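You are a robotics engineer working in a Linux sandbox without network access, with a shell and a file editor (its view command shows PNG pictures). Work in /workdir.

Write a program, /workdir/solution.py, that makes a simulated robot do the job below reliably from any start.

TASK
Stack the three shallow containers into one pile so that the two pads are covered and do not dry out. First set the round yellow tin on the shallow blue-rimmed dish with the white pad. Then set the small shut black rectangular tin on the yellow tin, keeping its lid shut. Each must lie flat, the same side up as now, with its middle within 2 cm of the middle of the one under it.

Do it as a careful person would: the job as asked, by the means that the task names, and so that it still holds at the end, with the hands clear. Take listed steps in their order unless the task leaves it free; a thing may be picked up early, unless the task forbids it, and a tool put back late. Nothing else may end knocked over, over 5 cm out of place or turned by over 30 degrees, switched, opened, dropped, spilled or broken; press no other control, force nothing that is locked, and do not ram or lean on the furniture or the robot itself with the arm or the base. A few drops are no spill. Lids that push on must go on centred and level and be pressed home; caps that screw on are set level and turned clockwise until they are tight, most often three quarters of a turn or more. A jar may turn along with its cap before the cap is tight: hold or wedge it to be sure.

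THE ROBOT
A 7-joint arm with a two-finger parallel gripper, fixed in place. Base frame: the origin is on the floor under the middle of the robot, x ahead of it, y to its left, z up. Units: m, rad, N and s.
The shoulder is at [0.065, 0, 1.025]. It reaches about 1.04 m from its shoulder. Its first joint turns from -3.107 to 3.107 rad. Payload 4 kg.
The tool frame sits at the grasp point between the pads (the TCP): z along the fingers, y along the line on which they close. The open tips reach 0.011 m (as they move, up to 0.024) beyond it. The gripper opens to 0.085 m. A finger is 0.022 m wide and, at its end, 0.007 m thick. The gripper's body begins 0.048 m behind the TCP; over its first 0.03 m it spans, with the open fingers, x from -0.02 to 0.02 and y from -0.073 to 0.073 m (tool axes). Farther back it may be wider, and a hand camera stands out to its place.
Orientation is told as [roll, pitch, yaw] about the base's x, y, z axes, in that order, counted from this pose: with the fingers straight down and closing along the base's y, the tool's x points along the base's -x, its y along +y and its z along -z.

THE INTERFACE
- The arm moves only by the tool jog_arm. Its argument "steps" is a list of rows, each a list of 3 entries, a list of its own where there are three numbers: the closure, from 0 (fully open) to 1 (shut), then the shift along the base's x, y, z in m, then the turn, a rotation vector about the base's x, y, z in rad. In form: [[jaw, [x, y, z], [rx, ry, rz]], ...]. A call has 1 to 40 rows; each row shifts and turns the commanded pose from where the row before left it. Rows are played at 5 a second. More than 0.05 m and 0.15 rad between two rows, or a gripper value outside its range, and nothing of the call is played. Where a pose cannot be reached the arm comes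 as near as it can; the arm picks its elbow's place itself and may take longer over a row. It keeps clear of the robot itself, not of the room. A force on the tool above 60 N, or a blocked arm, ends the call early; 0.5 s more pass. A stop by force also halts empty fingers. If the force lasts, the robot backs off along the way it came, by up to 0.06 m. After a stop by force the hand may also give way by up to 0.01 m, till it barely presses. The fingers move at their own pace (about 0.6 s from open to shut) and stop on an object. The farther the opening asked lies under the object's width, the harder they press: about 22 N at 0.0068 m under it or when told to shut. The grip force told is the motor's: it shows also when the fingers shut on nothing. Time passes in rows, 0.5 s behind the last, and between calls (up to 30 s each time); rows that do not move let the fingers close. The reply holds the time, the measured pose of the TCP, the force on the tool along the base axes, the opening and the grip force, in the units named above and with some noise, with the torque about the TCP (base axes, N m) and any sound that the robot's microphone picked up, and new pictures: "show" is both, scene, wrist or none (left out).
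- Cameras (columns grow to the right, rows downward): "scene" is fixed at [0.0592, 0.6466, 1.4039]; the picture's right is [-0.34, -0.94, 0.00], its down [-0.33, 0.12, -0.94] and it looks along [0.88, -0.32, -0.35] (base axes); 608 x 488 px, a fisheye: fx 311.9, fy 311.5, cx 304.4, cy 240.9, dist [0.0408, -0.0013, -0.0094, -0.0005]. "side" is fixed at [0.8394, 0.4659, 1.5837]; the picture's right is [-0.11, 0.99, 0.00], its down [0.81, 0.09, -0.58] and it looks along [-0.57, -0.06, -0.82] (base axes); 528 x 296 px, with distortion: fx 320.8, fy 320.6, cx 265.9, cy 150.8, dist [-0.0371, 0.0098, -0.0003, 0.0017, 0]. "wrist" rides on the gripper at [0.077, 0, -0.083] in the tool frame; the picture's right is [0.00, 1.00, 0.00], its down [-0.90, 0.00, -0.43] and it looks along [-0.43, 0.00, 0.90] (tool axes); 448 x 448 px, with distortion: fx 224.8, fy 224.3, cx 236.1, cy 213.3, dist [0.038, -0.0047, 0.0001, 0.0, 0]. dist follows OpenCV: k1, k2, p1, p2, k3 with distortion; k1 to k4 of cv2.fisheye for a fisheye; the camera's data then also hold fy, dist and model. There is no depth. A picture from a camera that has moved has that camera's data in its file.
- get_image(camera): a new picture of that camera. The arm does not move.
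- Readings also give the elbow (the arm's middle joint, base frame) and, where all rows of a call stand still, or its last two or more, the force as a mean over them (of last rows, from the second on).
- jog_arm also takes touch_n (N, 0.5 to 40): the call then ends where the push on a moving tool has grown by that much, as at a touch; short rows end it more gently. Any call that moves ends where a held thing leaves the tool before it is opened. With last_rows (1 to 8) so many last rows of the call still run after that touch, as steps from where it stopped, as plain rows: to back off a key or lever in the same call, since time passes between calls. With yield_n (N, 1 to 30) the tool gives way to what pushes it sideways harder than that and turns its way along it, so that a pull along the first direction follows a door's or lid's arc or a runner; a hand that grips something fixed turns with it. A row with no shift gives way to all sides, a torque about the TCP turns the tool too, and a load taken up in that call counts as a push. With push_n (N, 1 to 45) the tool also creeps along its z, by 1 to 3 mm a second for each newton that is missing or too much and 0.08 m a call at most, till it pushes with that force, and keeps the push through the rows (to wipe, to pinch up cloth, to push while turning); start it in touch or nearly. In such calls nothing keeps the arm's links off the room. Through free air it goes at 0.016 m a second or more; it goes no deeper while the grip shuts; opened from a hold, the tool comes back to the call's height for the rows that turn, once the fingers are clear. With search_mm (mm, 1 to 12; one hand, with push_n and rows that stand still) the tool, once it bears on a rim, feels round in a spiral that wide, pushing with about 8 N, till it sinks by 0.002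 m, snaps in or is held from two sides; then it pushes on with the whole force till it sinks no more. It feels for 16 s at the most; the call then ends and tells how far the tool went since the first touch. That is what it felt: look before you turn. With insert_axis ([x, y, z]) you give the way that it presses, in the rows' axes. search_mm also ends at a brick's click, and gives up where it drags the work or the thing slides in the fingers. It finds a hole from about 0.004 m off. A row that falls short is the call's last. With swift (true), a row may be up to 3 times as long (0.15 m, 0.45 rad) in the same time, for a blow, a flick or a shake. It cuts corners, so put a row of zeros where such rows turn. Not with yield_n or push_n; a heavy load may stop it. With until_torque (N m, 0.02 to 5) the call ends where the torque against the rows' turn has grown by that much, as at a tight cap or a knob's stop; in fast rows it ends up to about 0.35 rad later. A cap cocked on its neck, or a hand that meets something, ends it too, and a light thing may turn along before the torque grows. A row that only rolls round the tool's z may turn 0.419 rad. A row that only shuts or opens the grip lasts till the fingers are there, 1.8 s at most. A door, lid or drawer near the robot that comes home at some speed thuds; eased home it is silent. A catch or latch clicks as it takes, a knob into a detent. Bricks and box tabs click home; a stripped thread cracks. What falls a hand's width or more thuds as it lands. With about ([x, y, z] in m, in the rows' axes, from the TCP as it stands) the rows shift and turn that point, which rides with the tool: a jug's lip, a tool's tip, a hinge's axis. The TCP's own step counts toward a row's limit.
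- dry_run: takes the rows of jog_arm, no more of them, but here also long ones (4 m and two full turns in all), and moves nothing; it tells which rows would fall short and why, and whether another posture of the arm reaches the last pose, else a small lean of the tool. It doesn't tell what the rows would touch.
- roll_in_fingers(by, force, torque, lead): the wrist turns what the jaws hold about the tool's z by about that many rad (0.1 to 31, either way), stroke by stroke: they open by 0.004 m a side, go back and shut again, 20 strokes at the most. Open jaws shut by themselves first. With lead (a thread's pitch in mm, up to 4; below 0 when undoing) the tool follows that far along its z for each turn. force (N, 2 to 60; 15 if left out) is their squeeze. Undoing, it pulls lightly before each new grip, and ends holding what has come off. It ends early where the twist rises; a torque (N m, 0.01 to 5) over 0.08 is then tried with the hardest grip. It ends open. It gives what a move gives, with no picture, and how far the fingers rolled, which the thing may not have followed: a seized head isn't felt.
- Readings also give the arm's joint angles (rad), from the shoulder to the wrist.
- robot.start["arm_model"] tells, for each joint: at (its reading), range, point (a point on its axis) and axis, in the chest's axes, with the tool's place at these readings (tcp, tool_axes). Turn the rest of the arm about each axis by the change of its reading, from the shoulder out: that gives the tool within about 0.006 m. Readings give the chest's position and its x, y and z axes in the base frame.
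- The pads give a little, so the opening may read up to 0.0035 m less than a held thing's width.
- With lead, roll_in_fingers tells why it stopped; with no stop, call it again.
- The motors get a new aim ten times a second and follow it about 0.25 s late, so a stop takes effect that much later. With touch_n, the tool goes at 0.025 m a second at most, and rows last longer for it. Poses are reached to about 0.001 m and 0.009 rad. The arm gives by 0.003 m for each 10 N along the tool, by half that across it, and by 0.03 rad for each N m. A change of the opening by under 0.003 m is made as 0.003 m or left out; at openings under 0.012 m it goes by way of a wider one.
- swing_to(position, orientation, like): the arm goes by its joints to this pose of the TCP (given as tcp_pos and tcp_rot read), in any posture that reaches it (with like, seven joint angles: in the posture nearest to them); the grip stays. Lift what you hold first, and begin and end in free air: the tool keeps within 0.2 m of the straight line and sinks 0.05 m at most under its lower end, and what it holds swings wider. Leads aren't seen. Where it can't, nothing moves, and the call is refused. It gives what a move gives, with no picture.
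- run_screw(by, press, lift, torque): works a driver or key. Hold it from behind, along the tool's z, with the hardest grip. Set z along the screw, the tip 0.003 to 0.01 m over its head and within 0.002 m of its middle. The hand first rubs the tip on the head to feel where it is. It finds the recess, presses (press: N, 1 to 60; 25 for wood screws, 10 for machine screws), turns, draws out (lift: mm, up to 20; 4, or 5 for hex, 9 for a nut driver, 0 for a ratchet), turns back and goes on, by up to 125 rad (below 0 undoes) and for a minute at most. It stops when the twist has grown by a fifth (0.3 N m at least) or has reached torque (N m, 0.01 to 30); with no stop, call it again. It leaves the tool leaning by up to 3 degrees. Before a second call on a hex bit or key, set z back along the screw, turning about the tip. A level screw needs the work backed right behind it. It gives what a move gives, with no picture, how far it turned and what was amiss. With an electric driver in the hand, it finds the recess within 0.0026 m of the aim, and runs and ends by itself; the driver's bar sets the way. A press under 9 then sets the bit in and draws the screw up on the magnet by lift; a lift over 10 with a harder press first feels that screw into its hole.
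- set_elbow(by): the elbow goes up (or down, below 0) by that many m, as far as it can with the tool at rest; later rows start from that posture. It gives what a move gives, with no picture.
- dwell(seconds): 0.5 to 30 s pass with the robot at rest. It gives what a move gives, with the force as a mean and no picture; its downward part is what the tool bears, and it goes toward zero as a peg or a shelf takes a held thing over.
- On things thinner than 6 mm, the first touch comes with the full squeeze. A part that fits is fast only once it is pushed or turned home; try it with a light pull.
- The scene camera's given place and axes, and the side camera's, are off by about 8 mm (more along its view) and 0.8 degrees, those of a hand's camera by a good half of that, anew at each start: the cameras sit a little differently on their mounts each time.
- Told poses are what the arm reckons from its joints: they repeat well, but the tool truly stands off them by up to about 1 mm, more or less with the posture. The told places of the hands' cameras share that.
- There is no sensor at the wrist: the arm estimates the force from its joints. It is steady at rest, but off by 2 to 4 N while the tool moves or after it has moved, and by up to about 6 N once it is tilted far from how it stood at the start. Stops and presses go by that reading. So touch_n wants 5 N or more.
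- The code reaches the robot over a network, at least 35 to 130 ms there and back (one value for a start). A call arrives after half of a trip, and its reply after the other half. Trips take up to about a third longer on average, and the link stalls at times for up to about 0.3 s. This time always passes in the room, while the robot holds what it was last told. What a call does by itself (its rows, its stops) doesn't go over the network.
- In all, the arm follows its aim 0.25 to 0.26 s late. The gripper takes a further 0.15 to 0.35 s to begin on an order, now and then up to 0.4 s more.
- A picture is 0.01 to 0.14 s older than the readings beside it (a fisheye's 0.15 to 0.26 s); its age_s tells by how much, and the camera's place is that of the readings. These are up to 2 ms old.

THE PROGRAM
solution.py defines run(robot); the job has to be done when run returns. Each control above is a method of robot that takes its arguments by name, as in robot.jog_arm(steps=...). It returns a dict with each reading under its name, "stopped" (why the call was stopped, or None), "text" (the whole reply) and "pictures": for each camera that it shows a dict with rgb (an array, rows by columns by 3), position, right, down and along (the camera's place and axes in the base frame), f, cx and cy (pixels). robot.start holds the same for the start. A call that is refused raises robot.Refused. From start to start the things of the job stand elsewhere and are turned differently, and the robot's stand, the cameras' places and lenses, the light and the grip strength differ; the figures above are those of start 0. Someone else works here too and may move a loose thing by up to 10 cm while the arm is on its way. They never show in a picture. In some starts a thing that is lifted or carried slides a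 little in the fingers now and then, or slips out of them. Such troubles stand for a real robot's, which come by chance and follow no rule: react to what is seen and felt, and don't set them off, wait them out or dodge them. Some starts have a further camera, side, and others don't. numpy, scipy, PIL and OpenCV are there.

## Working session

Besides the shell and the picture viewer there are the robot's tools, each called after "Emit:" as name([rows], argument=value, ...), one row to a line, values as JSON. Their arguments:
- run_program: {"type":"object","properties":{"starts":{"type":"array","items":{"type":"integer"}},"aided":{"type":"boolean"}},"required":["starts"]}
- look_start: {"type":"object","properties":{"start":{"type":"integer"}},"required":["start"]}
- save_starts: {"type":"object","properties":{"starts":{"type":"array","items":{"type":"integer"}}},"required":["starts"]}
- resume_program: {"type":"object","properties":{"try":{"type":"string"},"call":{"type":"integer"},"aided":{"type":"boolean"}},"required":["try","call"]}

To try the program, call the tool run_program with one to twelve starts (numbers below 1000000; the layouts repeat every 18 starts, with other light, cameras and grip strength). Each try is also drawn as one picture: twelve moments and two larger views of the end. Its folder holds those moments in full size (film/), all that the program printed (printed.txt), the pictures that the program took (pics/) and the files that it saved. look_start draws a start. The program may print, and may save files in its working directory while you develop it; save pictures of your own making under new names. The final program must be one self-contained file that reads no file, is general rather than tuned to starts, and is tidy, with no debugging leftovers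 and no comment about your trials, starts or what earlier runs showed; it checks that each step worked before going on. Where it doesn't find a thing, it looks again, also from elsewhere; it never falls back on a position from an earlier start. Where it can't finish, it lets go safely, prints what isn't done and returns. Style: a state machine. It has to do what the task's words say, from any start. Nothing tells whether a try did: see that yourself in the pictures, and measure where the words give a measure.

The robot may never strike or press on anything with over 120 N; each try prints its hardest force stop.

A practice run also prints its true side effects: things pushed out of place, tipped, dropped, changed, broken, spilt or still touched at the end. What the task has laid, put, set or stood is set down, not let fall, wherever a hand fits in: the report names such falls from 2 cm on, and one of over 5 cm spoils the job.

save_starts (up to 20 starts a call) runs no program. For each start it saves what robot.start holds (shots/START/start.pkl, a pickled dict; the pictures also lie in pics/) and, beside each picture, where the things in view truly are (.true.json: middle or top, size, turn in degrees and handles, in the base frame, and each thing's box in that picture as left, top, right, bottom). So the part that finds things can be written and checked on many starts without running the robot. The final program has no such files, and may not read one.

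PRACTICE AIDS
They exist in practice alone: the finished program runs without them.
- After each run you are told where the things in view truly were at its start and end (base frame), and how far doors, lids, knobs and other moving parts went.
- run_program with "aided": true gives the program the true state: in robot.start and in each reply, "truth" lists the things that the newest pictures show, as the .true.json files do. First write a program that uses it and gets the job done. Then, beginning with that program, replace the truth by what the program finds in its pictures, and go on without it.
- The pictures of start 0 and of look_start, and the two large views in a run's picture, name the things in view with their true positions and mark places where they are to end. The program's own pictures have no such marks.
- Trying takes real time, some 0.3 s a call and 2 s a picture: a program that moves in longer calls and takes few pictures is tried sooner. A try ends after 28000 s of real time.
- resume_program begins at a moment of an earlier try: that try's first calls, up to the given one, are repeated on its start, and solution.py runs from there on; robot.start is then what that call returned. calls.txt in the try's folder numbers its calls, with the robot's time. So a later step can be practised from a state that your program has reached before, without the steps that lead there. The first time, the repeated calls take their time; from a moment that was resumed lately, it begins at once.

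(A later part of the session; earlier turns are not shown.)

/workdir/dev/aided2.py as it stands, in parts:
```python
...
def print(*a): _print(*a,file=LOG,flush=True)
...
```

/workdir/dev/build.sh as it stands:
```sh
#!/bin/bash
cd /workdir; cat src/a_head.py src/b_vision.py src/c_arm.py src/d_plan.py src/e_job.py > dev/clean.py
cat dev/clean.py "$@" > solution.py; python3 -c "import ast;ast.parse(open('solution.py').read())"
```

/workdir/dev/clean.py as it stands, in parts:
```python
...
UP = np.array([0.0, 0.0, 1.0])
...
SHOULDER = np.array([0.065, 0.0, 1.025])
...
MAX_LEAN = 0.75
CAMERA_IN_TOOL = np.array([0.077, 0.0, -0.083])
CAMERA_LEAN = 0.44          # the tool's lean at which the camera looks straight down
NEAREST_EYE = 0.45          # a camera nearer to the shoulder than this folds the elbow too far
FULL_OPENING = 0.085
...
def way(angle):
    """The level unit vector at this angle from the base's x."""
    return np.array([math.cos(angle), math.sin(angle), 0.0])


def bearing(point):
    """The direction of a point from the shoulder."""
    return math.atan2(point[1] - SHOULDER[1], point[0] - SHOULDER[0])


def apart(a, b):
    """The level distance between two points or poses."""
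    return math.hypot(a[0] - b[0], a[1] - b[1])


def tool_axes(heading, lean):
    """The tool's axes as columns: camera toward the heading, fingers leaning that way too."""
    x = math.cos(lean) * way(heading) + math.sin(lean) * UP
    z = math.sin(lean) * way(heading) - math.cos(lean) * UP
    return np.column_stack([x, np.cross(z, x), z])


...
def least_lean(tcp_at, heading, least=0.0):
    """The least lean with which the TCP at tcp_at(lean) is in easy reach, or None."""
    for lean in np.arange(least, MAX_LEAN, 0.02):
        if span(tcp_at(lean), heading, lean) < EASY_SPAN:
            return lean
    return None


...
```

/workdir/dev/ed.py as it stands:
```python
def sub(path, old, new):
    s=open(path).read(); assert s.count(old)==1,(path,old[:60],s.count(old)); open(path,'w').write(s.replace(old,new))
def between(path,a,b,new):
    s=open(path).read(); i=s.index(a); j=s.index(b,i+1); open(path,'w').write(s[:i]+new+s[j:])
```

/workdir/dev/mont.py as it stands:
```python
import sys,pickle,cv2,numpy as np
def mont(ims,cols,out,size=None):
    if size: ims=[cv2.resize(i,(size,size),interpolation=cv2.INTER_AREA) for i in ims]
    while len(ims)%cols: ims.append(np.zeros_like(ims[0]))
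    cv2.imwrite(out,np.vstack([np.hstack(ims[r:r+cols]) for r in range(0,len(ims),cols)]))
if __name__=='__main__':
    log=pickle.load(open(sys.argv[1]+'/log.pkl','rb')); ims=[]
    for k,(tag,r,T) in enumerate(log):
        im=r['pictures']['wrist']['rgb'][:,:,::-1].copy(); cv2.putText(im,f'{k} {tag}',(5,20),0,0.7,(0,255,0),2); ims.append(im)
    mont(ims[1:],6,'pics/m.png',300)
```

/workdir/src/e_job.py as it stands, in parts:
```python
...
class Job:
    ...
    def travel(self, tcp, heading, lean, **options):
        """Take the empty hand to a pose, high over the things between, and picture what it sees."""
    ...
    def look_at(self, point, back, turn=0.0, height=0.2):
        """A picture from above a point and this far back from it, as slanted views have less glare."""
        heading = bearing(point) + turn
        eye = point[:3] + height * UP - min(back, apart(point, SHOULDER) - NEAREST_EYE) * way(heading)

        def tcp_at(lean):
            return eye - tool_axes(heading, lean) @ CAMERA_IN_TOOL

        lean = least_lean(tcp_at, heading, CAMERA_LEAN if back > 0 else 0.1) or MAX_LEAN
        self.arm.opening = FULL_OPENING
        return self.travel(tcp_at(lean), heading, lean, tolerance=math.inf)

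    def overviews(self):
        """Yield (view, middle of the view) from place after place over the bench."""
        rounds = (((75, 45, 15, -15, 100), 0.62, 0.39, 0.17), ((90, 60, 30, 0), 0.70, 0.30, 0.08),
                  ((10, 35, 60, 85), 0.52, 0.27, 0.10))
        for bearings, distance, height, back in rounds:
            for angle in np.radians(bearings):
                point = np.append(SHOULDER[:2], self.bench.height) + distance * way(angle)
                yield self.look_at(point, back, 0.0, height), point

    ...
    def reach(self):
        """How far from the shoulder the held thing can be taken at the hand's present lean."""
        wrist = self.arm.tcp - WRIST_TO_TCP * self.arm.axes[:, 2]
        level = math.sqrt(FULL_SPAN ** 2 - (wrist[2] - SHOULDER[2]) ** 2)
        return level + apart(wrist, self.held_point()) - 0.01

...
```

```bash
cd /workdir && cat src/b_vision.py && cat dev/trace.py dev/show.py
```

```text
# ---------------------------------------------------------------- seeing

class View:
    """One picture of the wrist camera, as colour maps, with the hand masked out."""

    def __init__(self, picture, tcp, axes, opening, mount):
        self.picture = picture
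        self.mount = mount
        rgb = cv2.GaussianBlur(picture["rgb"].astype(np.float32), (0, 0), 0.6)
        self.rgb = rgb / self.bench_colour(rgb)
        red, green, blue = cv2.split(self.rgb)
        warm = np.minimum(red, green)
        self.maps = {
            "yellow": (warm - blue) / (warm + blue + 0.2),
            "blue": (blue - red) / (blue + red + 0.2),
            "dark": -red,
            "sheen": blue,
        }
        self.clear = np.ones(rgb.shape[:2], np.uint8)
        self.clear[:2] = self.clear[-2:] = self.clear[:, :2] = self.clear[:, -2:] = 0
        for part in self.hand_parts(opening):
            self.clear = self.without(part @ axes.T + tcp, self.clear)

    @staticmethod
    def bench_colour(rgb):
        """The colour of the picture's bright grey parts, which sets white and brightness."""
        pixels = rgb[::4, ::4].reshape(-1, 3)
        high, low = pixels.max(axis=1), pixels.min(axis=1)
        grey = low > 0.7 * high
        if grey.sum() < 100:
            return np.full(3, max(float(np.median(high)), 1.0), np.float32)
        bright = grey & (high >= 0.6 * np.percentile(high[grey], 90))
        return np.maximum(np.median(pixels[bright], axis=0), 1.0)

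    @staticmethod
    def hand_parts(opening):
        """Boxes round the gripper's body, fingers and links, in the tool's axes."""
        tip, inner = tip_reach(opening), opening / 2
        yield box_corners((-0.02, 0.02), (-0.04, 0.04), (-0.07, -0.055))
        for side in (-1, 1):
            yield box_corners((-0.012, 0.012), (side * (inner - 0.001), side * (inner + 0.014)), (tip - 0.038, tip))
            yield box_corners((-0.008, 0.02), (side * (inner - 0.001), side * 0.08), (-0.06, tip - 0.033))

    def camera(self, mount=None):
        """The camera's place and axes (as rows), corrected by how it sits on its mount."""
        mount = self.mount if mount is None else mount
        told = np.array([self.picture[key] for key in ("right", "down", "along")])
        return (self.picture["position"] + mount[:3] @ told,
                Rotation.from_rotvec(mount[3:]).as_matrix() @ told)

    def project(self, points, mount=None):
        eye, axes = self.camera(mount)
        local = (points - eye) @ axes.T
        flat = np.clip(local[..., :2] / np.maximum(local[..., 2:], 1e-3), -1.6, 1.6)
        square = (flat ** 2).sum(axis=-1, keepdims=True)
        lens = self.picture
        k1, k2 = lens["dist"][:2]
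        return flat * (1 + k1 * square + k2 * square ** 2) * [lens["f"], lens["fy"]] + [lens["cx"], lens["cy"]]

    def pixel_size(self, point):
        return np.linalg.norm(point[:3] - self.camera()[0]) / self.picture["f"]

    def slid_to(self, pose, height):
        """A pose moved along the line of sight to another height."""
        eye = self.camera()[0]
        return np.append(eye + (pose[:3] - eye) * (height - eye[2]) / (pose[2] - eye[2]), pose[3:])

    def without(self, points, mask):
        """The mask less what the hull of these points covers."""
        hull = cv2.convexHull(np.round(self.project(points)).astype(np.int32))
        return cv2.fillConvexPoly(mask.copy(), hull, 0)

    def unhidden(self, covers, margin=0.0015):
        """The pixels that neither the hand nor these (shape, pose) pairs cover."""
        mask = self.clear
        for shape, pose in covers:
            mask = self.without(placed(hull_points(shape, margin), pose), mask)
        return mask


def sample(image, pixels):
    """An image's values at a two-dimensional array of pixel positions; 0 outside it."""
    return cv2.remap(image.astype(np.float32), pixels.astype(np.float32), None, cv2.INTER_LINEAR)


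def level_grid(xs, ys, z):
    x, y = np.meshgrid(xs, ys, indexing="ij")
    return np.dstack([x, y, np.full_like(x, z)])


def step_across(mark, inside, outside):
    """How clearly values of a mark's colour map fall from inside it to outside it."""
    if mark in BLACK.marks:
        return (inside - outside) / (0.2 + np.abs(inside + outside))
    if mark is YELLOW_PAD:
        return np.maximum(inside, 0) - np.maximum(outside, 0)
    return inside - outside


def guesses(view, shape, centre, radius, mask, count):
    """The likeliest flat poses of a shape within a radius of a point, at that point's height."""
    cell, border = 0.002, 26
    ticks = np.arange(-round(radius / cell) - border, round(radius / cell) + border + 1) * cell
    pixels = view.project(level_grid(centre[0] + ticks, centre[1] + ticks, centre[2] + shape.height / 2))
    seen = sample(mask, pixels) > 0.99

    def moved(image, offset):
        i, j = border + np.round(offset[:2] / cell).astype(int)
        return image[i:i + len(ticks) - 2 * border, j:j + len(ticks) - 2 * border]

    def match(mark, yaw):
        inner = colour = colours[mark]
        inset, outsets = (0.003, (0.003,)) if mark is LID_WINDOW else (0.004, (0.006,))
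        if mark is BLUE_RIM:
            colour = np.maximum(colour, -0.03)
            inner, inset, outsets = cv2.dilate(colour, np.ones((2, 2))), 0.001, (-0.009, 0.009)
        points, normals = (v @ Rotation.from_rotvec(-yaw * UP).as_matrix() for v in perimeter(shape, 24, mark.patch))
        total = weight = 0.0
        for point, normal in zip(points, normals):
            inside = moved(inner, point - inset * normal)
            outside = np.max([moved(colour, point + out * normal) for out in outsets], axis=0)
            valid = moved(seen, point - inset * normal) & moved(seen, point + outsets[-1] * normal)
            total = total + valid * np.clip(step_across(mark, inside, outside) / (3 * mark.contrast), -0.5, 1)
            weight = weight + valid
        return total / np.maximum(0.6 * weight + 0.4 * len(points), 1)

    colours = {mark: sample(view.maps[mark.colour], pixels) for mark in shape.marks}
    yaws = [0.0] if shape.is_round else np.arange(12) * math.pi / 12
    scores = [np.mean([match(mark, yaw) for mark in shape.marks], axis=0) for yaw in yaws]
    best, turn = np.max(scores, axis=0), np.argmax(scores, axis=0)
    peaks = np.argwhere((best == ndimage.maximum_filter(best, 9)) & (best > 0.15))
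    found = []
    for i, j in sorted(peaks, key=lambda peak: -best[tuple(peak)]):
        pose = np.array([centre[0] + ticks[i + border], centre[1] + ticks[j + border], centre[2], 0, 0,
                         yaws[turn[i, j]]])
        if len(found) < count and apart(pose, centre) < radius and all(apart(pose, p) > 0.012 for p in found):
            found.append(pose)
    return found


class Outline:
    """The edges in a picture that lie near one mark of a shape in a supposed pose."""

    def __init__(self, view, shape, mark, pose, reach, mask):
        self.view = view
        self.points, tangents = self.trace(shape, mark, (view.camera()[0] - pose[:3]) @ pose_axes(pose))
        pixels = view.project(placed(self.points, pose))
        along = view.project(placed(self.points + 1e-4 * tangents, pose)) - pixels
        along /= np.linalg.norm(along, axis=1, keepdims=True) + 1e-12
        self.normals = np.column_stack([-along[:, 1], along[:, 0]])
        self.normals *= np.sign((self.normals * (pixels - view.project(pose[:3]))).sum(axis=1, keepdims=True))

        reach = max(reach / view.pixel_size(pose), 2.0)
        offsets = np.arange(-math.ceil(2 * reach) - 3, math.ceil(2 * reach) + 4) / 2
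        lines = pixels[:, None] + offsets[:, None] * self.normals[:, None]
        profile = np.mean([sample(view.maps[mark.colour], lines + k * along[:, None]) for k in (-1, 0, 1)], axis=0)
        if mark is BLUE_RIM:
            profile = np.maximum(profile, -0.03)
        free = ndimage.minimum_filter1d(sample(mask, lines), 7, axis=1)[:, 3:-3] > 0.99
        offsets = offsets[3:-3]
        drop = (profile[:, :-6] - profile[:, 6:]) * free
        peak = np.argmax(drop * np.exp(-0.5 * (offsets / reach) ** 2), axis=1)
        rows = np.arange(len(pixels))
        near = np.abs(offsets - offsets[peak, None]) <= 2
        weights = near * np.maximum(drop - 0.6 * drop[rows, peak, None], 0) + 1e-12
        self.edges = pixels + self.normals * ((weights * offsets).sum(axis=1) / weights.sum(axis=1))[:, None]
        self.visible = free[:, len(offsets) // 2]
        step = step_across(mark, profile[rows, peak], profile[rows, peak + 6])
        self.found = self.visible & (step > mark.contrast)

    @staticmethod
    def trace(shape, mark, eye):
        """Points and tangents of a patch's edge, or of the rims where a face that shows meets one that does not."""
        points, normals = perimeter(shape, size=mark.patch)
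        top, tangents = shape.height / 2 * UP, np.cross(UP, normals)
        if mark.patch:
            return points + top, tangents
        wall_shows = ((eye - points) * normals).sum(axis=1) > 0
        upper, lower = wall_shows != (eye[2] > top[2]), wall_shows != (eye[2] < -top[2])
        return np.vstack([points[upper] + top, points[lower] - top]), np.vstack([tangents[upper], tangents[lower]])

    def misfit(self, pose, mount=None):
        """How many pixels each found edge lies off the outline in this pose."""
        pixels = self.view.project(placed(self.points, pose), mount)
        return ((pixels - self.edges) * self.normals).sum(axis=1)[self.found]


def robust(misfit):
    """Residuals whose squares sum to a loss that far outliers hardly add to."""
    return np.sign(misfit) * np.sqrt(2 * np.log1p((misfit / 0.7) ** 2))


@dataclass
class Sighting:
    pose: np.ndarray
    visible: float          # the share of the outline that is in view
    support: float          # the share of that which has an edge where it should

    @property
    def score(self):
        return self.support * (0.6 + 0.4 * self.visible)


def fit(views, shape, guess, slack, covers=()):
    """Fit a pose to the outlines in these views; slack tells how far each number may stray."""
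    masks = [view.unhidden(covers) for view in views]
    slack = np.array(slack, float) * [1, 1, 1, 1, 1, not shape.is_round]

    def outlines_at(pose, reach):
        return [Outline(view, shape, mark, pose, reach, mask) for view, mask in zip(views, masks) for mark in shape.marks]

    change = np.zeros(6)
    for reach in (0.007, 0.004, 0.002):
        outlines = outlines_at(guess + change * slack, reach)
        soften = max(1.0, 0.3 * reach / views[0].pixel_size(guess))

        def residuals(c):
            return np.concatenate([robust(o.misfit(guess + c * slack) / soften) for o in outlines] + [c])

        change = least_squares(residuals, change, method="lm", max_nfev=50, xtol=1e-3, ftol=1e-3).x
    pose = guess + change * slack
    outlines = outlines_at(pose, 0.002)
    visible = np.concatenate([o.visible for o in outlines])
    close = sum((np.abs(o.misfit(pose)) < max(0.8, 0.001 / o.view.pixel_size(pose))).sum() for o in outlines)
    return Sighting(pose, visible.mean(), close / max(visible.sum(), 1))


def leanings(view, shape, rough, floor):
    """Ways in which a thing may lean, with an edge on the floor, where it was roughly seen."""
    sides = 8 if shape.is_round else 4
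    sizes = (0.25,) if shape.is_round else (0.3, 0.6, 0.9)
    tilts = [np.zeros(3)] + [size * way(rough[5] + k * math.tau / sides) for size in sizes for k in range(sides)]
    for tilt in tilts:
        pose = np.array([*rough[:3], *tilt[:2], rough[5]])
        yield view.slid_to(pose, floor + half_height(shape, pose))


def fit_mount(views, shape, guess):
    """How the camera sits on its mount, from several views of one thing lying flat at a known height."""
    slack = np.array([0.004] * 3 + [0.006] * 3 + [0.02] * 2)
    sightings = [fit([view], shape, guess, [0.02, 0.02, 0.005, 0, 0, 0]) for view in views]
    outlines = [Outline(v, shape, shape.marks[0], s.pose, 0.002, v.clear) for v, s in zip(views, sightings)]

    def misfits(change):
        mount, shift = np.split(change * slack, [6])
        pose = guess + np.pad(shift, (0, 4))
        return [outline.misfit(pose, mount) for outline in outlines]

    change = least_squares(lambda c: np.concatenate(misfits(c) + [c]), np.zeros(8)).x
    change = least_squares(lambda c: np.concatenate([robust(m) for m in misfits(c)] + [c]), change).x
    agreement = min((np.abs(m) < 1.0).sum() / len(o.points) for m, o in zip(misfits(change), outlines))
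    return (change * slack)[:6], agreement




# ======== development tracing (not part of the final file)
import pickle as _pk, time as _tm
_TR=open('trace.txt','w'); _LOG=[]; _TRUTH={}
_NAME={DISH:'alcohol pad dish',YELLOW:'oil pad tin',BLACK:'pick tin'}
def _t(*a): print(*a,file=_TR,flush=True)
def _f(p): return '[%s]'%' '.join(['%.4f'%v for v in p[:3]]+['%.0f'%math.degrees(v) for v in p[3:]])
def _wrap_state(name):
    f=getattr(Job,name)
    def g(self):
        _t(f"== {self.arm.reply['time_s']:.1f} {name} load={self.load and self.load.name} base={self.base and self.base.name}")
        try: return f(self)
        except Exception as e:
            _t('!!',type(e).__name__,e); raise
        finally:
            if name=='do_calibrate': _t('mount',np.round(self.mount*1000,1),'bench',self.bench.height)
            if name=='do_approach' and self.grasp: _t('grasp',self.grasp)
    setattr(Job,name,g)
for _n in [n for n in dir(Job) if n.startswith('do_')]: _wrap_state(_n)
_read=Arm.read
def _rd(self,r):
    _read(self,r)
    for t in r.get('truth') or []: _TRUTH[t['name']]=t
    _t(f"   {r['time_s']:6.1f} tcp {_f(self.tcp)} h {math.degrees(self.heading):.0f} l {math.degrees(self.lean):.0f} w {self.width} gf {r['grasp_force']} F {r['wrist_force']} q {np.round(r['joint angles'],1).tolist()}",(r['stopped'] or '')[:50],[k[:30] for k in r if k.startswith('out of')] or '')
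Arm.read=_rd
_view=Arm.view
def _vw(self,mount):
    v=_view(self,mount); _LOG.append(dict(picture=v.picture,tcp=self.tcp,axes=self.axes,width=self.width,mount=mount,truth=dict(_TRUTH),time=self.reply['time_s']))
    _t('   view',len(_LOG)-1); return v
Arm.view=_vw
_spot=Job.spot
def _sp(self,view,shape,*a,**k):
    ok=_spot(self,view,shape,*a,**k); t=_TRUTH.get(_NAME[shape])
    _t('   spot',shape.name,ok,_f(self.poses[shape]),('truth %s tilt %s yaw %s'%(t['centre'],t['tilt'],t['yaw'])) if t else ''); return ok
Job.spot=_sp
def _tr(shape):
    t=_TRUTH.get(_NAME[shape]); return ('truth %s tilt %s yaw %s'%(t['centre'],t['tilt'],t['yaw'])) if t else ''
_meas=Job.measure
def _ms(self,views,shape):
    t0=_tm.process_time(); ok=_meas(self,views,shape); _t('   measure',shape.name,ok,_f(self.poses[shape]),'tilt %.0f'%math.degrees(tilt_of(self.poses[shape])),_tr(shape),'cpu %.1f'%(_tm.process_time()-t0)); return ok
Job.measure=_ms
_conf=Job.confirm
def _cf(self,view,shape):
    s=fit([view], shape, self.poses[shape], [0.02, 0.02, 0, 0, 0, 0.1], self.covers(shape))
    ok=_conf(self,view,shape); _t('   confirm',shape.name,ok,'v%.2f s%.2f'%(s.visible,s.support),_f(self.poses[shape]),_tr(shape)); return ok
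Job.confirm=_cf
_fh=Job.feel_height
def _fhh(self,p,d):
    h=_fh(self,p,d); _t('   felt %.4f expected %.4f'%(h,p[2])); return h
Job.feel_height=_fhh
_sig=Job.sightings
def _sg(self,view,shape,*a,**k):
    r=_sig(self,view,shape,*a,**k); _t('     cand',shape.name,' '.join('%s v%.2f s%.2f'%(_f(s.pose),s.visible,s.support) for s in r if s.support>0.4)); return r
Job.sightings=_sg
_sih=Job.see_in_hand
def _si(self,view):
    s=fit([view], self.load, self.held_pose(), [0.004, 0.004, 0.004, 0, 0, 0]); _sih(self,view); t=_TRUTH.get(_NAME[self.load]); _t('   in hand v%.2f s%.2f'%(s.visible,s.support),np.round(self.in_hand*1000,1),_f(self.poses[self.load]),t and (t['centre'],t['tilt']))
Job.see_in_hand=_si
_JOB=[None]
def run(robot):
    job=Job(robot); _JOB[0]=job
    try: (globals().get('_main') or Job.run)(job)
    finally: _pk.dump(dict(views=_LOG,bare=job.bench.bare,poses={s.name:p for s,p in job.poses.items()}),open('log.pkl','wb'))
import sys,pickle,cv2,numpy as np
sys.path.insert(0,'/workdir/dev')
from mont import mont
import clean as C
def crop(v,name='pick tin',half=0.05,size=300):
    V=C.View(v['picture'],v['tcp'],v['axes'],v['width'],v['mount'])
    p=np.array(v['truth'][name]['centre']); c=V.project(p[None])[0]; r=half/V.pixel_size(p)
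    M=np.array([[size/(2*r),0,size/2-c[0]*size/(2*r)],[0,size/(2*r),size/2-c[1]*size/(2*r)]])
    return cv2.warpAffine(v['picture']['rgb'][:,:,::-1],M,(size,size),flags=cv2.INTER_CUBIC)
if __name__=='__main__':
    L=pickle.load(open(sys.argv[1]+'/log.pkl','rb'))['views']; ims=[]
    full='full' in sys.argv
    for k in [int(a) for a in sys.argv[2:] if a.lstrip('-').isdigit()]:
        im=L[k]['picture']['rgb'][:,:,::-1].copy() if full else crop(L[k],'oil pad tin' if 'yellow' in sys.argv else 'pick tin',0.08 if 'yellow' in sys.argv else 0.05)
        cv2.putText(im,str(k),(5,20),0,0.7,(0,255,0),2); ims.append(im)
    mont(ims,min(len(ims),3 if full else 5),'pics/m.png')
```

```bash
cd /workdir && python3 dev/show.py runs/009_start22 8 9 10 11 12 full; ls runs/009_start22 | head
```

```text
calls.txt
film
film.png
log.pkl
pics
printed.txt
solution.py
trace.txt
```

View /workdir/pics/m.png

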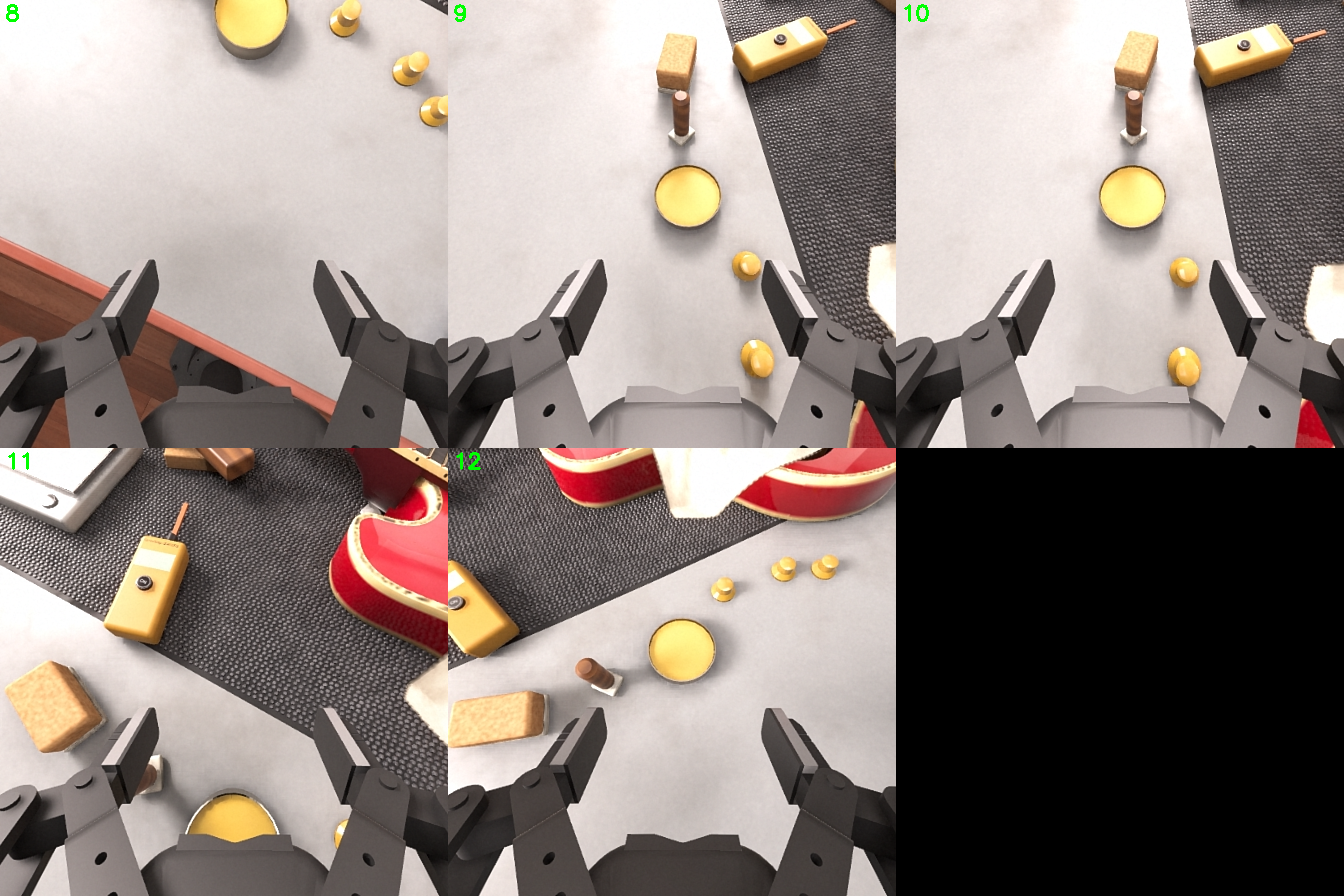

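```bash
cd /workdir && sed -n 60,100p runs/009_start22/trace.txt | cut -c1-220; grep -n "do_calibrate" -A7 runs/009_start22/trace.txt | sed -n 9,30p | cut -c1-200
```

```text
     45.7 tcp [0.2734 0.7624 0.9430] h 13 l 43 w 0.0848 gf 0.1 F [1.5, 4.7, -1.8] q [1.6, 1.3, 0.7, 0.2, 0.0, 1.4, -1.3]  
   view 12
!! Trouble the views of the yellow tin do not agree
mount [0. 0. 0. 0. 0. 0.] bench 0.8510095046568122
== 45.7 do_recover load=None base=None
== 45.7 do_survey load=None base=None
     50.1 tcp [0.1719 0.4014 1.1334] h 75 l 25 w 0.0848 gf 0.0 F [1.5, -0.2, 0.2] q [1.4, -0.1, 0.1, 1.7, 0.0, 1.0, 0.0]  
   view 13
     cand blue-rimmed dish [0.4398 0.4210 0.8640 0 0 0] v1.00 s0.92
     cand yellow tin 
     cand black tin [0.1115 0.5735 0.8571 0 0 43] v1.00 s0.47
     52.8 tcp [0.3595 0.2936 1.1335] h 45 l 25 w 0.0848 gf 0.0 F [2.4, 0.5, 0.7] q [1.1, -0.1, 0.3, 1.7, 0.0, 1.0, -0.0]  
   view 14
     cand blue-rimmed dish [0.4431 0.4190 0.8681 0 0 0] v1.00 s1.00
     cand yellow tin [0.3486 0.7677 0.8632 0 0 0] v0.81 s0.74
     cand black tin [0.6413 0.2028 0.8565 0 0 69] v1.00 s1.00 [0.8160 0.3860 0.8558 0 0 41] v0.33 s0.41
     55.4 tcp [0.4658 0.1079 1.1332] h 15 l 25 w 0.0848 gf 0.0 F [1.1, 1.7, 0.5] q [0.9, -0.1, 0.6, 1.7, 0.1, 1.0, -0.1]  
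   view 15
     cand blue-rimmed dish [0.4455 0.4203 0.8602 0 0 0] v1.00 s1.00
     cand yellow tin [0.7000 0.5743 0.8574 0 0 0] v0.29 s0.43
     cand black tin [0.6404 0.2014 0.8594 0 0 69] v1.00 s1.00 [0.3297 0.3632 0.8665 0 0 132] v0.96 s0.49 [0.7733 0.4332 0.8558 0 0 41] v0.39 s0.43
     58.3 tcp [0.6436 0.2042 0.9654] h 19 l 6 w 0.0848 gf 0.1 F [0.5, 2.1, -1.7] q [0.6, 0.8, 0.6, 1.1, -0.4, 1.3, 0.2]  
   view 16
     cand black tin [0.6431 0.2046 0.8554 0 0 69] v1.00 s0.94
   spot black tin True [0.6431 0.2046 0.8554 0 0 69] truth [0.646, 0.204, 0.854] tilt 0 yaw 69.0
     60.9 tcp [0.4433 0.4197 0.9778] h 48 l 6 w 0.0848 gf 0.1 F [3.0, 0.1, 0.4] q [1.1, 0.6, 0.5, 1.3, -0.3, 1.2, 0.2]  
   view 17
     cand blue-rimmed dish [0.4454 0.4226 0.8597 0 0 0] v1.00 s1.00
   spot blue-rimmed dish True [0.4454 0.4226 0.8597 0 0 0] truth [0.447, 0.424, 0.856] tilt 0 yaw -91.0
     63.3 tcp [0.3091 0.6607 0.9553] h 70 l 25 w 0.0848 gf 0.0 F [3.8, 0.4, -0.5] q [1.4, 0.7, 0.3, 1.2, -0.3, 0.8, 0.2]  
   view 18
     cand yellow tin [0.3474 0.7782 0.8574 0 0 0] v1.00 s1.00
   spot yellow tin True [0.3474 0.7782 0.8574 0 0 0] truth [0.348, 0.781, 0.856] tilt 0 yaw 168.0
== 63.3 do_feel_bench load=None base=None
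     65.5 tcp [0.2900 0.6195 0.9003] h 70 l -0 w 0.0 gf 19.2 F [2.1, 0.7, -0.9] q [1.3, 1.0, 0.4, 0.7, -0.3, 1.4, 0.1]  
   view 19
     cand blue-rimmed dish 
   spot blue-rimmed dish False [0.4454 0.4226 0.8597 0 0 0] truth [0.447, 0.424, 0.856] tilt 0 yaw -91.0
     cand yellow tin 
   spot yellow tin False [0.3474 0.7782 0.8574 0 0 0] truth [0.348, 0.781, 0.856] tilt 0 yaw 168.0
     cand black tin 
--
119:== 82.3 do_calibrate load=None base=None
120-     85.6 tcp [0.3969 0.7146 0.9427] h 127 l 43 w 0.0852 gf 0.1 F [3.0, -1.4, 1.4] q [0.8, 1.3, -0.3, 0.2, -0.5, 1.5, 1.3]  
121-   view 23
122-     88.7 tcp [0.3700 0.8449 0.9229] h 70 l 43 w 0.0852 gf 0.0 F [2.7, 4.6, -0.9] q [1.3, 1.1, 0.3, 0.6, -0.3, 0.7, 0.2]  
123-   view 24
124-     91.9 tcp [0.2694 0.7615 0.9445] h 13 l 43 w 0.0852 gf 0.1 F [0.6, 2.3, -0.7] q [1.7, 1.3, 0.9, 0.3, -0.2, 1.4, -1.2]  
125-   view 25
126-!! Trouble the views of the yellow tin do not agree
--
183:== 130.8 do_calibrate load=None base=None
184-    134.1 tcp [0.3960 0.7150 0.9439] h 127 l 43 w 0.0852 gf 0.0 F [3.1, 0.3, 0.8] q [0.8, 1.3, -0.3, 0.2, -0.5, 1.5, 1.3]  
185-   view 36
186-    137.9 tcp [0.3711 0.8457 0.9240] h 70 l 43 w 0.0852 gf 0.1 F [2.6, 0.2, -0.6] q [1.3, 1.1, 0.3, 0.6, -0.3, 0.7, 0.2]  
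187-   view 37
188-    141.1 tcp [0.2707 0.7608 0.9436] h 13 l 43 w 0.0852 gf 0.1 F [0.8, 3.2, 1.0] q [1.7, 1.3, 0.9, 0.3, -0.2, 1.4, -1.2]  
189-   view 38
190-!! Trouble the views of the yellow tin do not agree
--
247:== 180.4 do_calibrate load=None base=None
248-    183.7 tcp [0.3967 0.7153 0.9441] h 127 l 43 w 0.0852 gf 0.0 F [1.7, -1.5, 0.9] q [0.8, 1.3, -0.3, 0.2, -0.5, 1.5, 1.3]  
249-   view 49
```

```bash
cd /workdir && cp -r src src_v2 && cat > dev/t7.py <<'E'
import sys,math,numpy as np
sys.path.insert(0,'dev')
from clean import *
for r in (0.5,0.6,0.66,0.72,0.755,0.8,0.83,0.86):
    p=np.array([0.065+r,0,0.856]); out=[]
    for back,turn,height in ((0.08,0,0.2),(0.08,1.0,0.2),(-0.07,0,0.18),(-0.07,0.9,0.2)):
        heading=turn
        b=min(back,r-NEAREST_EYE)
        eye=p+height*UP-b*way(heading)
        f=lambda l: eye-tool_axes(heading,l)@CAMERA_IN_TOOL
        l=least_lean(f,heading,CAMERA_LEAN if back>0 else 0.1)
        L=l or MAX_LEAN
        out.append('%s off %.2f z %.3f'%('l %.2f'%l if l else 'l None',L-CAMERA_LEAN-math.atan2(b,height),f(L)[2]-0.85))
    print(r,' | '.join(out))
E
python3 dev/t7.py
cat > dev/moved.py <<'E'
import sys,glob,pickle,numpy as np,math
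for d in sorted(glob.glob('runs/*_start*')):
    if not any(d.startswith('runs/'+k) for k in sys.argv[1:]): continue
    try: L=pickle.load(open(d+'/log.pkl','rb'))['views']
    except Exception: continue
    out=[]
    for n in ('alcohol pad dish','oil pad tin','pick tin'):
        ps=[(v['time'],np.array(v['truth'][n]['centre'])) for v in L if n in v['truth']]
        if not ps: continue
        r=lambda p: math.hypot(p[0]-0.065,p[1])
        p0=ps[0][1]
        mv=[(t,p) for t,p in ps if np.linalg.norm(p-p0)>0.02]
        s='%s r%.2f'%(n[:3],r(p0))
        if mv and abs(mv[0][1][2]-p0[2])<0.002: s+=' ->r%.2f d%.3f @%.0f'%(r(mv[0][1]),np.linalg.norm(mv[-1][1]-p0) if n[0]=='a' else np.linalg.norm(mv[0][1]-p0),mv[0][0])
        out.append(s)
    print(d[5:],' | '.join(out))
E
python3 dev/moved.py 009; ls runs | cut -c1-3 | uniq -c
```

```text
0.5 l 0.44 off -0.24 z 0.098 | l 0.44 off -0.24 z 0.098 | l 0.10 off 0.03 z 0.096 | l 0.10 off -0.00 z 0.116
0.6 l 0.44 off -0.38 z 0.098 | l 0.44 off -0.38 z 0.098 | l 0.10 off 0.03 z 0.096 | l 0.10 off -0.00 z 0.116
0.66 l 0.44 off -0.38 z 0.098 | l 0.44 off -0.38 z 0.098 | l 0.10 off 0.03 z 0.096 | l 0.10 off -0.00 z 0.116
0.72 l 0.44 off -0.38 z 0.098 | l 0.44 off -0.38 z 0.098 | l 0.22 off 0.15 z 0.088 | l 0.42 off 0.32 z 0.099
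0.755 l 0.44 off -0.38 z 0.098 | l 0.44 off -0.38 z 0.098 | l 0.38 off 0.31 z 0.080 | l 0.68 off 0.58 z 0.093
0.8 l 0.44 off -0.38 z 0.098 | l None off -0.07 z 0.093 | l 0.58 off 0.51 z 0.074 | l None off 0.65 z 0.093
0.83 l 0.44 off -0.38 z 0.098 | l None off -0.07 z 0.093 | l None off 0.68 z 0.073 | l None off 0.65 z 0.093
0.86 l 0.44 off -0.38 z 0.098 | l None off -0.07 z 0.093 | l None off 0.68 z 0.073 | l None off 0.65 z 0.093
009_start15 alc r0.61 | oil r0.63 | pic r0.67
009_start16 alc r0.67 | oil r0.68 ->r0.70 d0.053 @56 | pic r0.60
009_start17 alc r0.59 | oil r0.59 ->r0.60 d0.060 @58 | pic r0.75
009_start19 alc r0.57 | oil r0.66 ->r0.61 d0.062 @20 | pic r0.59
009_start20 alc r0.50 | oil r0.72 ->r0.69 d0.051 @19 | pic r0.52
009_start21 alc r0.64 | oil r0.60 | pic r0.65
009_start22 alc r0.57 | oil r0.74 ->r0.80 d0.062 @18 | pic r0.62
009_start23 alc r0.55 | oil r0.65 | pic r0.75
009_start24 alc r0.62 | oil r0.55 | pic r0.68
009_start26 alc r0.52 | oil r0.58 | pic r0.57
009_start28 alc r0.75 | oil r0.64 | pic r0.68
009_start30 alc r0.54 | oil r0.75 | pic r0.58
      1 002
      3 003
     12 004
      2 005
      4 006
      6 007
      6 008
     12 009
```

```bash
cd /workdir && cat dev/ed.py && cat dev/stress.py dev/cfg.py && python3 - <<'E'
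import sys; sys.path.insert(0,'dev')
from ed import *
between('src/e_job.py','''        heading = bearing(point) + turn
        eye = point[:3]''','''    def overviews(self):''','''        self.arm.opening = FULL_OPENING
        return self.travel(*plan_look(point, back, turn, height), tolerance=math.inf)

''')
sub('src/d_plan.py','''@dataclass
class Grasp:''','''def plan_look(point, back, turn, height):
    """The tool's pose for a picture of a point, drawn back and straightened till it is in easy reach."""
    back = min(back, apart(point, SHOULDER) - NEAREST_EYE)
    while True:
        heading = bearing(point) + turn
        eye = point[:3] + height * UP - back * way(heading)

        def tcp_at(lean):
            return eye - tool_axes(heading, lean) @ CAMERA_IN_TOOL

        lean = least_lean(tcp_at, heading, CAMERA_LEAN if back > 0 else 0.1)
        if lean is not None and lean < 0.62 and lean - CAMERA_LEAN - math.atan2(back, height) < 0.35:
            return tcp_at(lean), heading, lean
        back, turn = back + 0.01, 0.93 * turn


@dataclass
class Grasp:''')
E
grep -n "def look_at" -A8 src/e_job.py; dev/build.sh dev/trace.py; cat > dev/t7.py <<'E'
import sys,math,numpy as np
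sys.path.insert(0,'dev')
from clean import *
for r in (0.36,0.5,0.6,0.66,0.72,0.755,0.8,0.83,0.86,0.9,1.0):
    p=np.array([0.065+r,0,0.856]); out=[]
    for back,turn,height in ((0.08,0,0.2),(0.08,1.0,0.2),(-0.07,0,0.18),(-0.07,0.9,0.2)):
        t,h,l=plan_look(p,back,turn,height); e=t+tool_axes(h,l)@CAMERA_IN_TOOL
        out.append('l %.2f h %.2f b %.2f z %.3f'%(l,h,(p-e)@way(h),t[2]-0.85))
    print(r,' | '.join(out))
E
python3 dev/t7.py
```

```text
def sub(path, old, new):
    s=open(path).read(); assert s.count(old)==1,(path,old[:60],s.count(old)); open(path,'w').write(s.replace(old,new))
def between(path,a,b,new):
    s=open(path).read(); i=s.index(a); j=s.index(b,i+1); open(path,'w').write(s[:i]+new+s[j:])


# ======== development stress test (not part of the final file)
MAX_VISITS = 50
_rng=np.random.default_rng()
_left={YELLOW:_NY,BLACK:_NB}
_carry=Job.do_carry
def _drop(self):
    shape,base,arm=self.load,self.base,self.arm
    if _left[shape]<=0: return _carry(self)
    _left[shape]-=1
    goal=np.append(self.poses[base][:2],self.carry_height())
    room=self.bench.room()
    for _ in range(200):
        arrival=bearing(goal)+_rng.uniform(-2.0,2.0); g=goal-GATE*way(arrival)
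        if self.bench.read(room,g[None])[0]>0.04 and apart(g,SHOULDER)<self.reach() and all(distance_from(s,p,g)>0.05 for s,p in self.others(shape) if apart(p,goal)>0.03): break
    r=_rng.uniform(*((0.042,0.068) if shape is YELLOW else (0.033,0.056)))
    moving=_rng.random()<0.5
    if moving: r+=0.008
    here=np.append(self.held_point()[:2],goal[2]); others=[(s,p) for s,p in self.others(shape) if apart(p,goal)>0.03]
    self.take_along(plan_path(here,g,0.0,others,self.bench,self.reach()),bearing(goal)+_rng.uniform(-.9,.9))
    if moving:
        n=int((GATE-r)/0.022+1e-9); rest=GATE-r-0.022*n
        rows=[arm.row(rest*way(arrival))]+[arm.row(0.022*way(arrival)) for _ in range(n)]
        arm.opening=self.grasp.width+0.004
        arm.play(rows+[arm.row(0.015*way(arrival))]+[arm.row()]*2)
    else:
        self.take_along([goal-r*way(arrival)],arm.heading)
        arm.set_jaws(self.grasp.width+0.004)
    self.lose_hold(); arm.rise(0.04); self.look_at(self.poses[shape],viewing_sides(self.poses[shape])[0],0.3)
    t=_TRUTH[_NAME[shape]]; b=_TRUTH[_NAME[base]]
    msg='DROP %s %s aim %.0f -> r %.0f z %.0f tilt %s'%(shape.name[0],'m' if moving else 's',r*1000,1000*apart(t['centre'],b['centre']),1000*(t['centre'][2]-.85),t['tilt'])
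    print('%s%.0f/%s'%(shape.name[0],1000*apart(t['centre'],b['centre']),t['tilt']),end=' '); _t(msg)
    return State.ASSESS
Job.do_carry=_drop
_assess=Job.do_assess
def _as(self):
    s=_assess(self)
    return s

_NY,_NB=2,10
99:    def look_at(self, point, back, turn=0.0, height=0.2):
100-        """A picture from above a point and this far back from it, as slanted views have less glare."""
101-        self.arm.opening = FULL_OPENING
102-        return self.travel(*plan_look(point, back, turn, height), tolerance=math.inf)
103-
104-    def overviews(self):
105-        """Yield (view, middle of the view) from place after place over the bench."""
106-        rounds = (((75, 45, 15, -15, 100), 0.62, 0.39, 0.17), ((90, 60, 30, 0), 0.70, 0.30, 0.08),
107-                  ((10, 35, 60, 85), 0.52, 0.27, 0.10))
0.36 l 0.10 h 0.00 b -0.09 z 0.116 | l 0.10 h 1.00 b -0.09 z 0.116 | l 0.10 h 0.00 b -0.09 z 0.096 | l 0.10 h 0.90 b -0.09 z 0.116
0.5 l 0.44 h 0.00 b 0.05 z 0.098 | l 0.44 h 1.00 b 0.05 z 0.098 | l 0.10 h 0.00 b -0.07 z 0.096 | l 0.10 h 0.90 b -0.07 z 0.116
0.6 l 0.44 h 0.00 b 0.08 z 0.098 | l 0.44 h 1.00 b 0.08 z 0.098 | l 0.10 h 0.00 b -0.07 z 0.096 | l 0.10 h 0.90 b -0.07 z 0.116
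0.66 l 0.44 h 0.00 b 0.08 z 0.098 | l 0.44 h 1.00 b 0.08 z 0.098 | l 0.10 h 0.00 b -0.07 z 0.096 | l 0.10 h 0.90 b -0.07 z 0.116
0.72 l 0.44 h 0.00 b 0.08 z 0.098 | l 0.44 h 1.00 b 0.08 z 0.098 | l 0.22 h 0.00 b -0.07 z 0.088 | l 0.42 h 0.90 b -0.07 z 0.099
0.755 l 0.44 h 0.00 b 0.08 z 0.098 | l 0.44 h 1.00 b 0.08 z 0.098 | l 0.38 h 0.00 b -0.07 z 0.080 | l 0.50 h 0.78 b -0.05 z 0.096
0.8 l 0.44 h 0.00 b 0.08 z 0.098 | l 0.54 h 0.93 b 0.09 z 0.095 | l 0.48 h 0.00 b -0.05 z 0.077 | l 0.56 h 0.63 b -0.02 z 0.095
0.83 l 0.44 h 0.00 b 0.08 z 0.098 | l 0.44 h 0.80 b 0.11 z 0.098 | l 0.54 h 0.00 b -0.03 z 0.075 | l 0.58 h 0.54 b 0.00 z 0.094
0.86 l 0.44 h 0.00 b 0.08 z 0.098 | l 0.52 h 0.75 b 0.12 z 0.096 | l 0.58 h 0.00 b -0.01 z 0.074 | l 0.54 h 0.44 b 0.03 z 0.095
0.9 l 0.44 h 0.00 b 0.08 z 0.098 | l 0.52 h 0.65 b 0.14 z 0.096 | l 0.58 h 0.00 b 0.03 z 0.074 | l 0.56 h 0.35 b 0.06 z 0.095
1.0 l 0.56 h 0.00 b 0.14 z 0.095 | l 0.60 h 0.45 b 0.19 z 0.094 | l 0.58 h 0.00 b 0.13 z 0.074 | l 0.60 h 0.20 b 0.14 z 0.094
```

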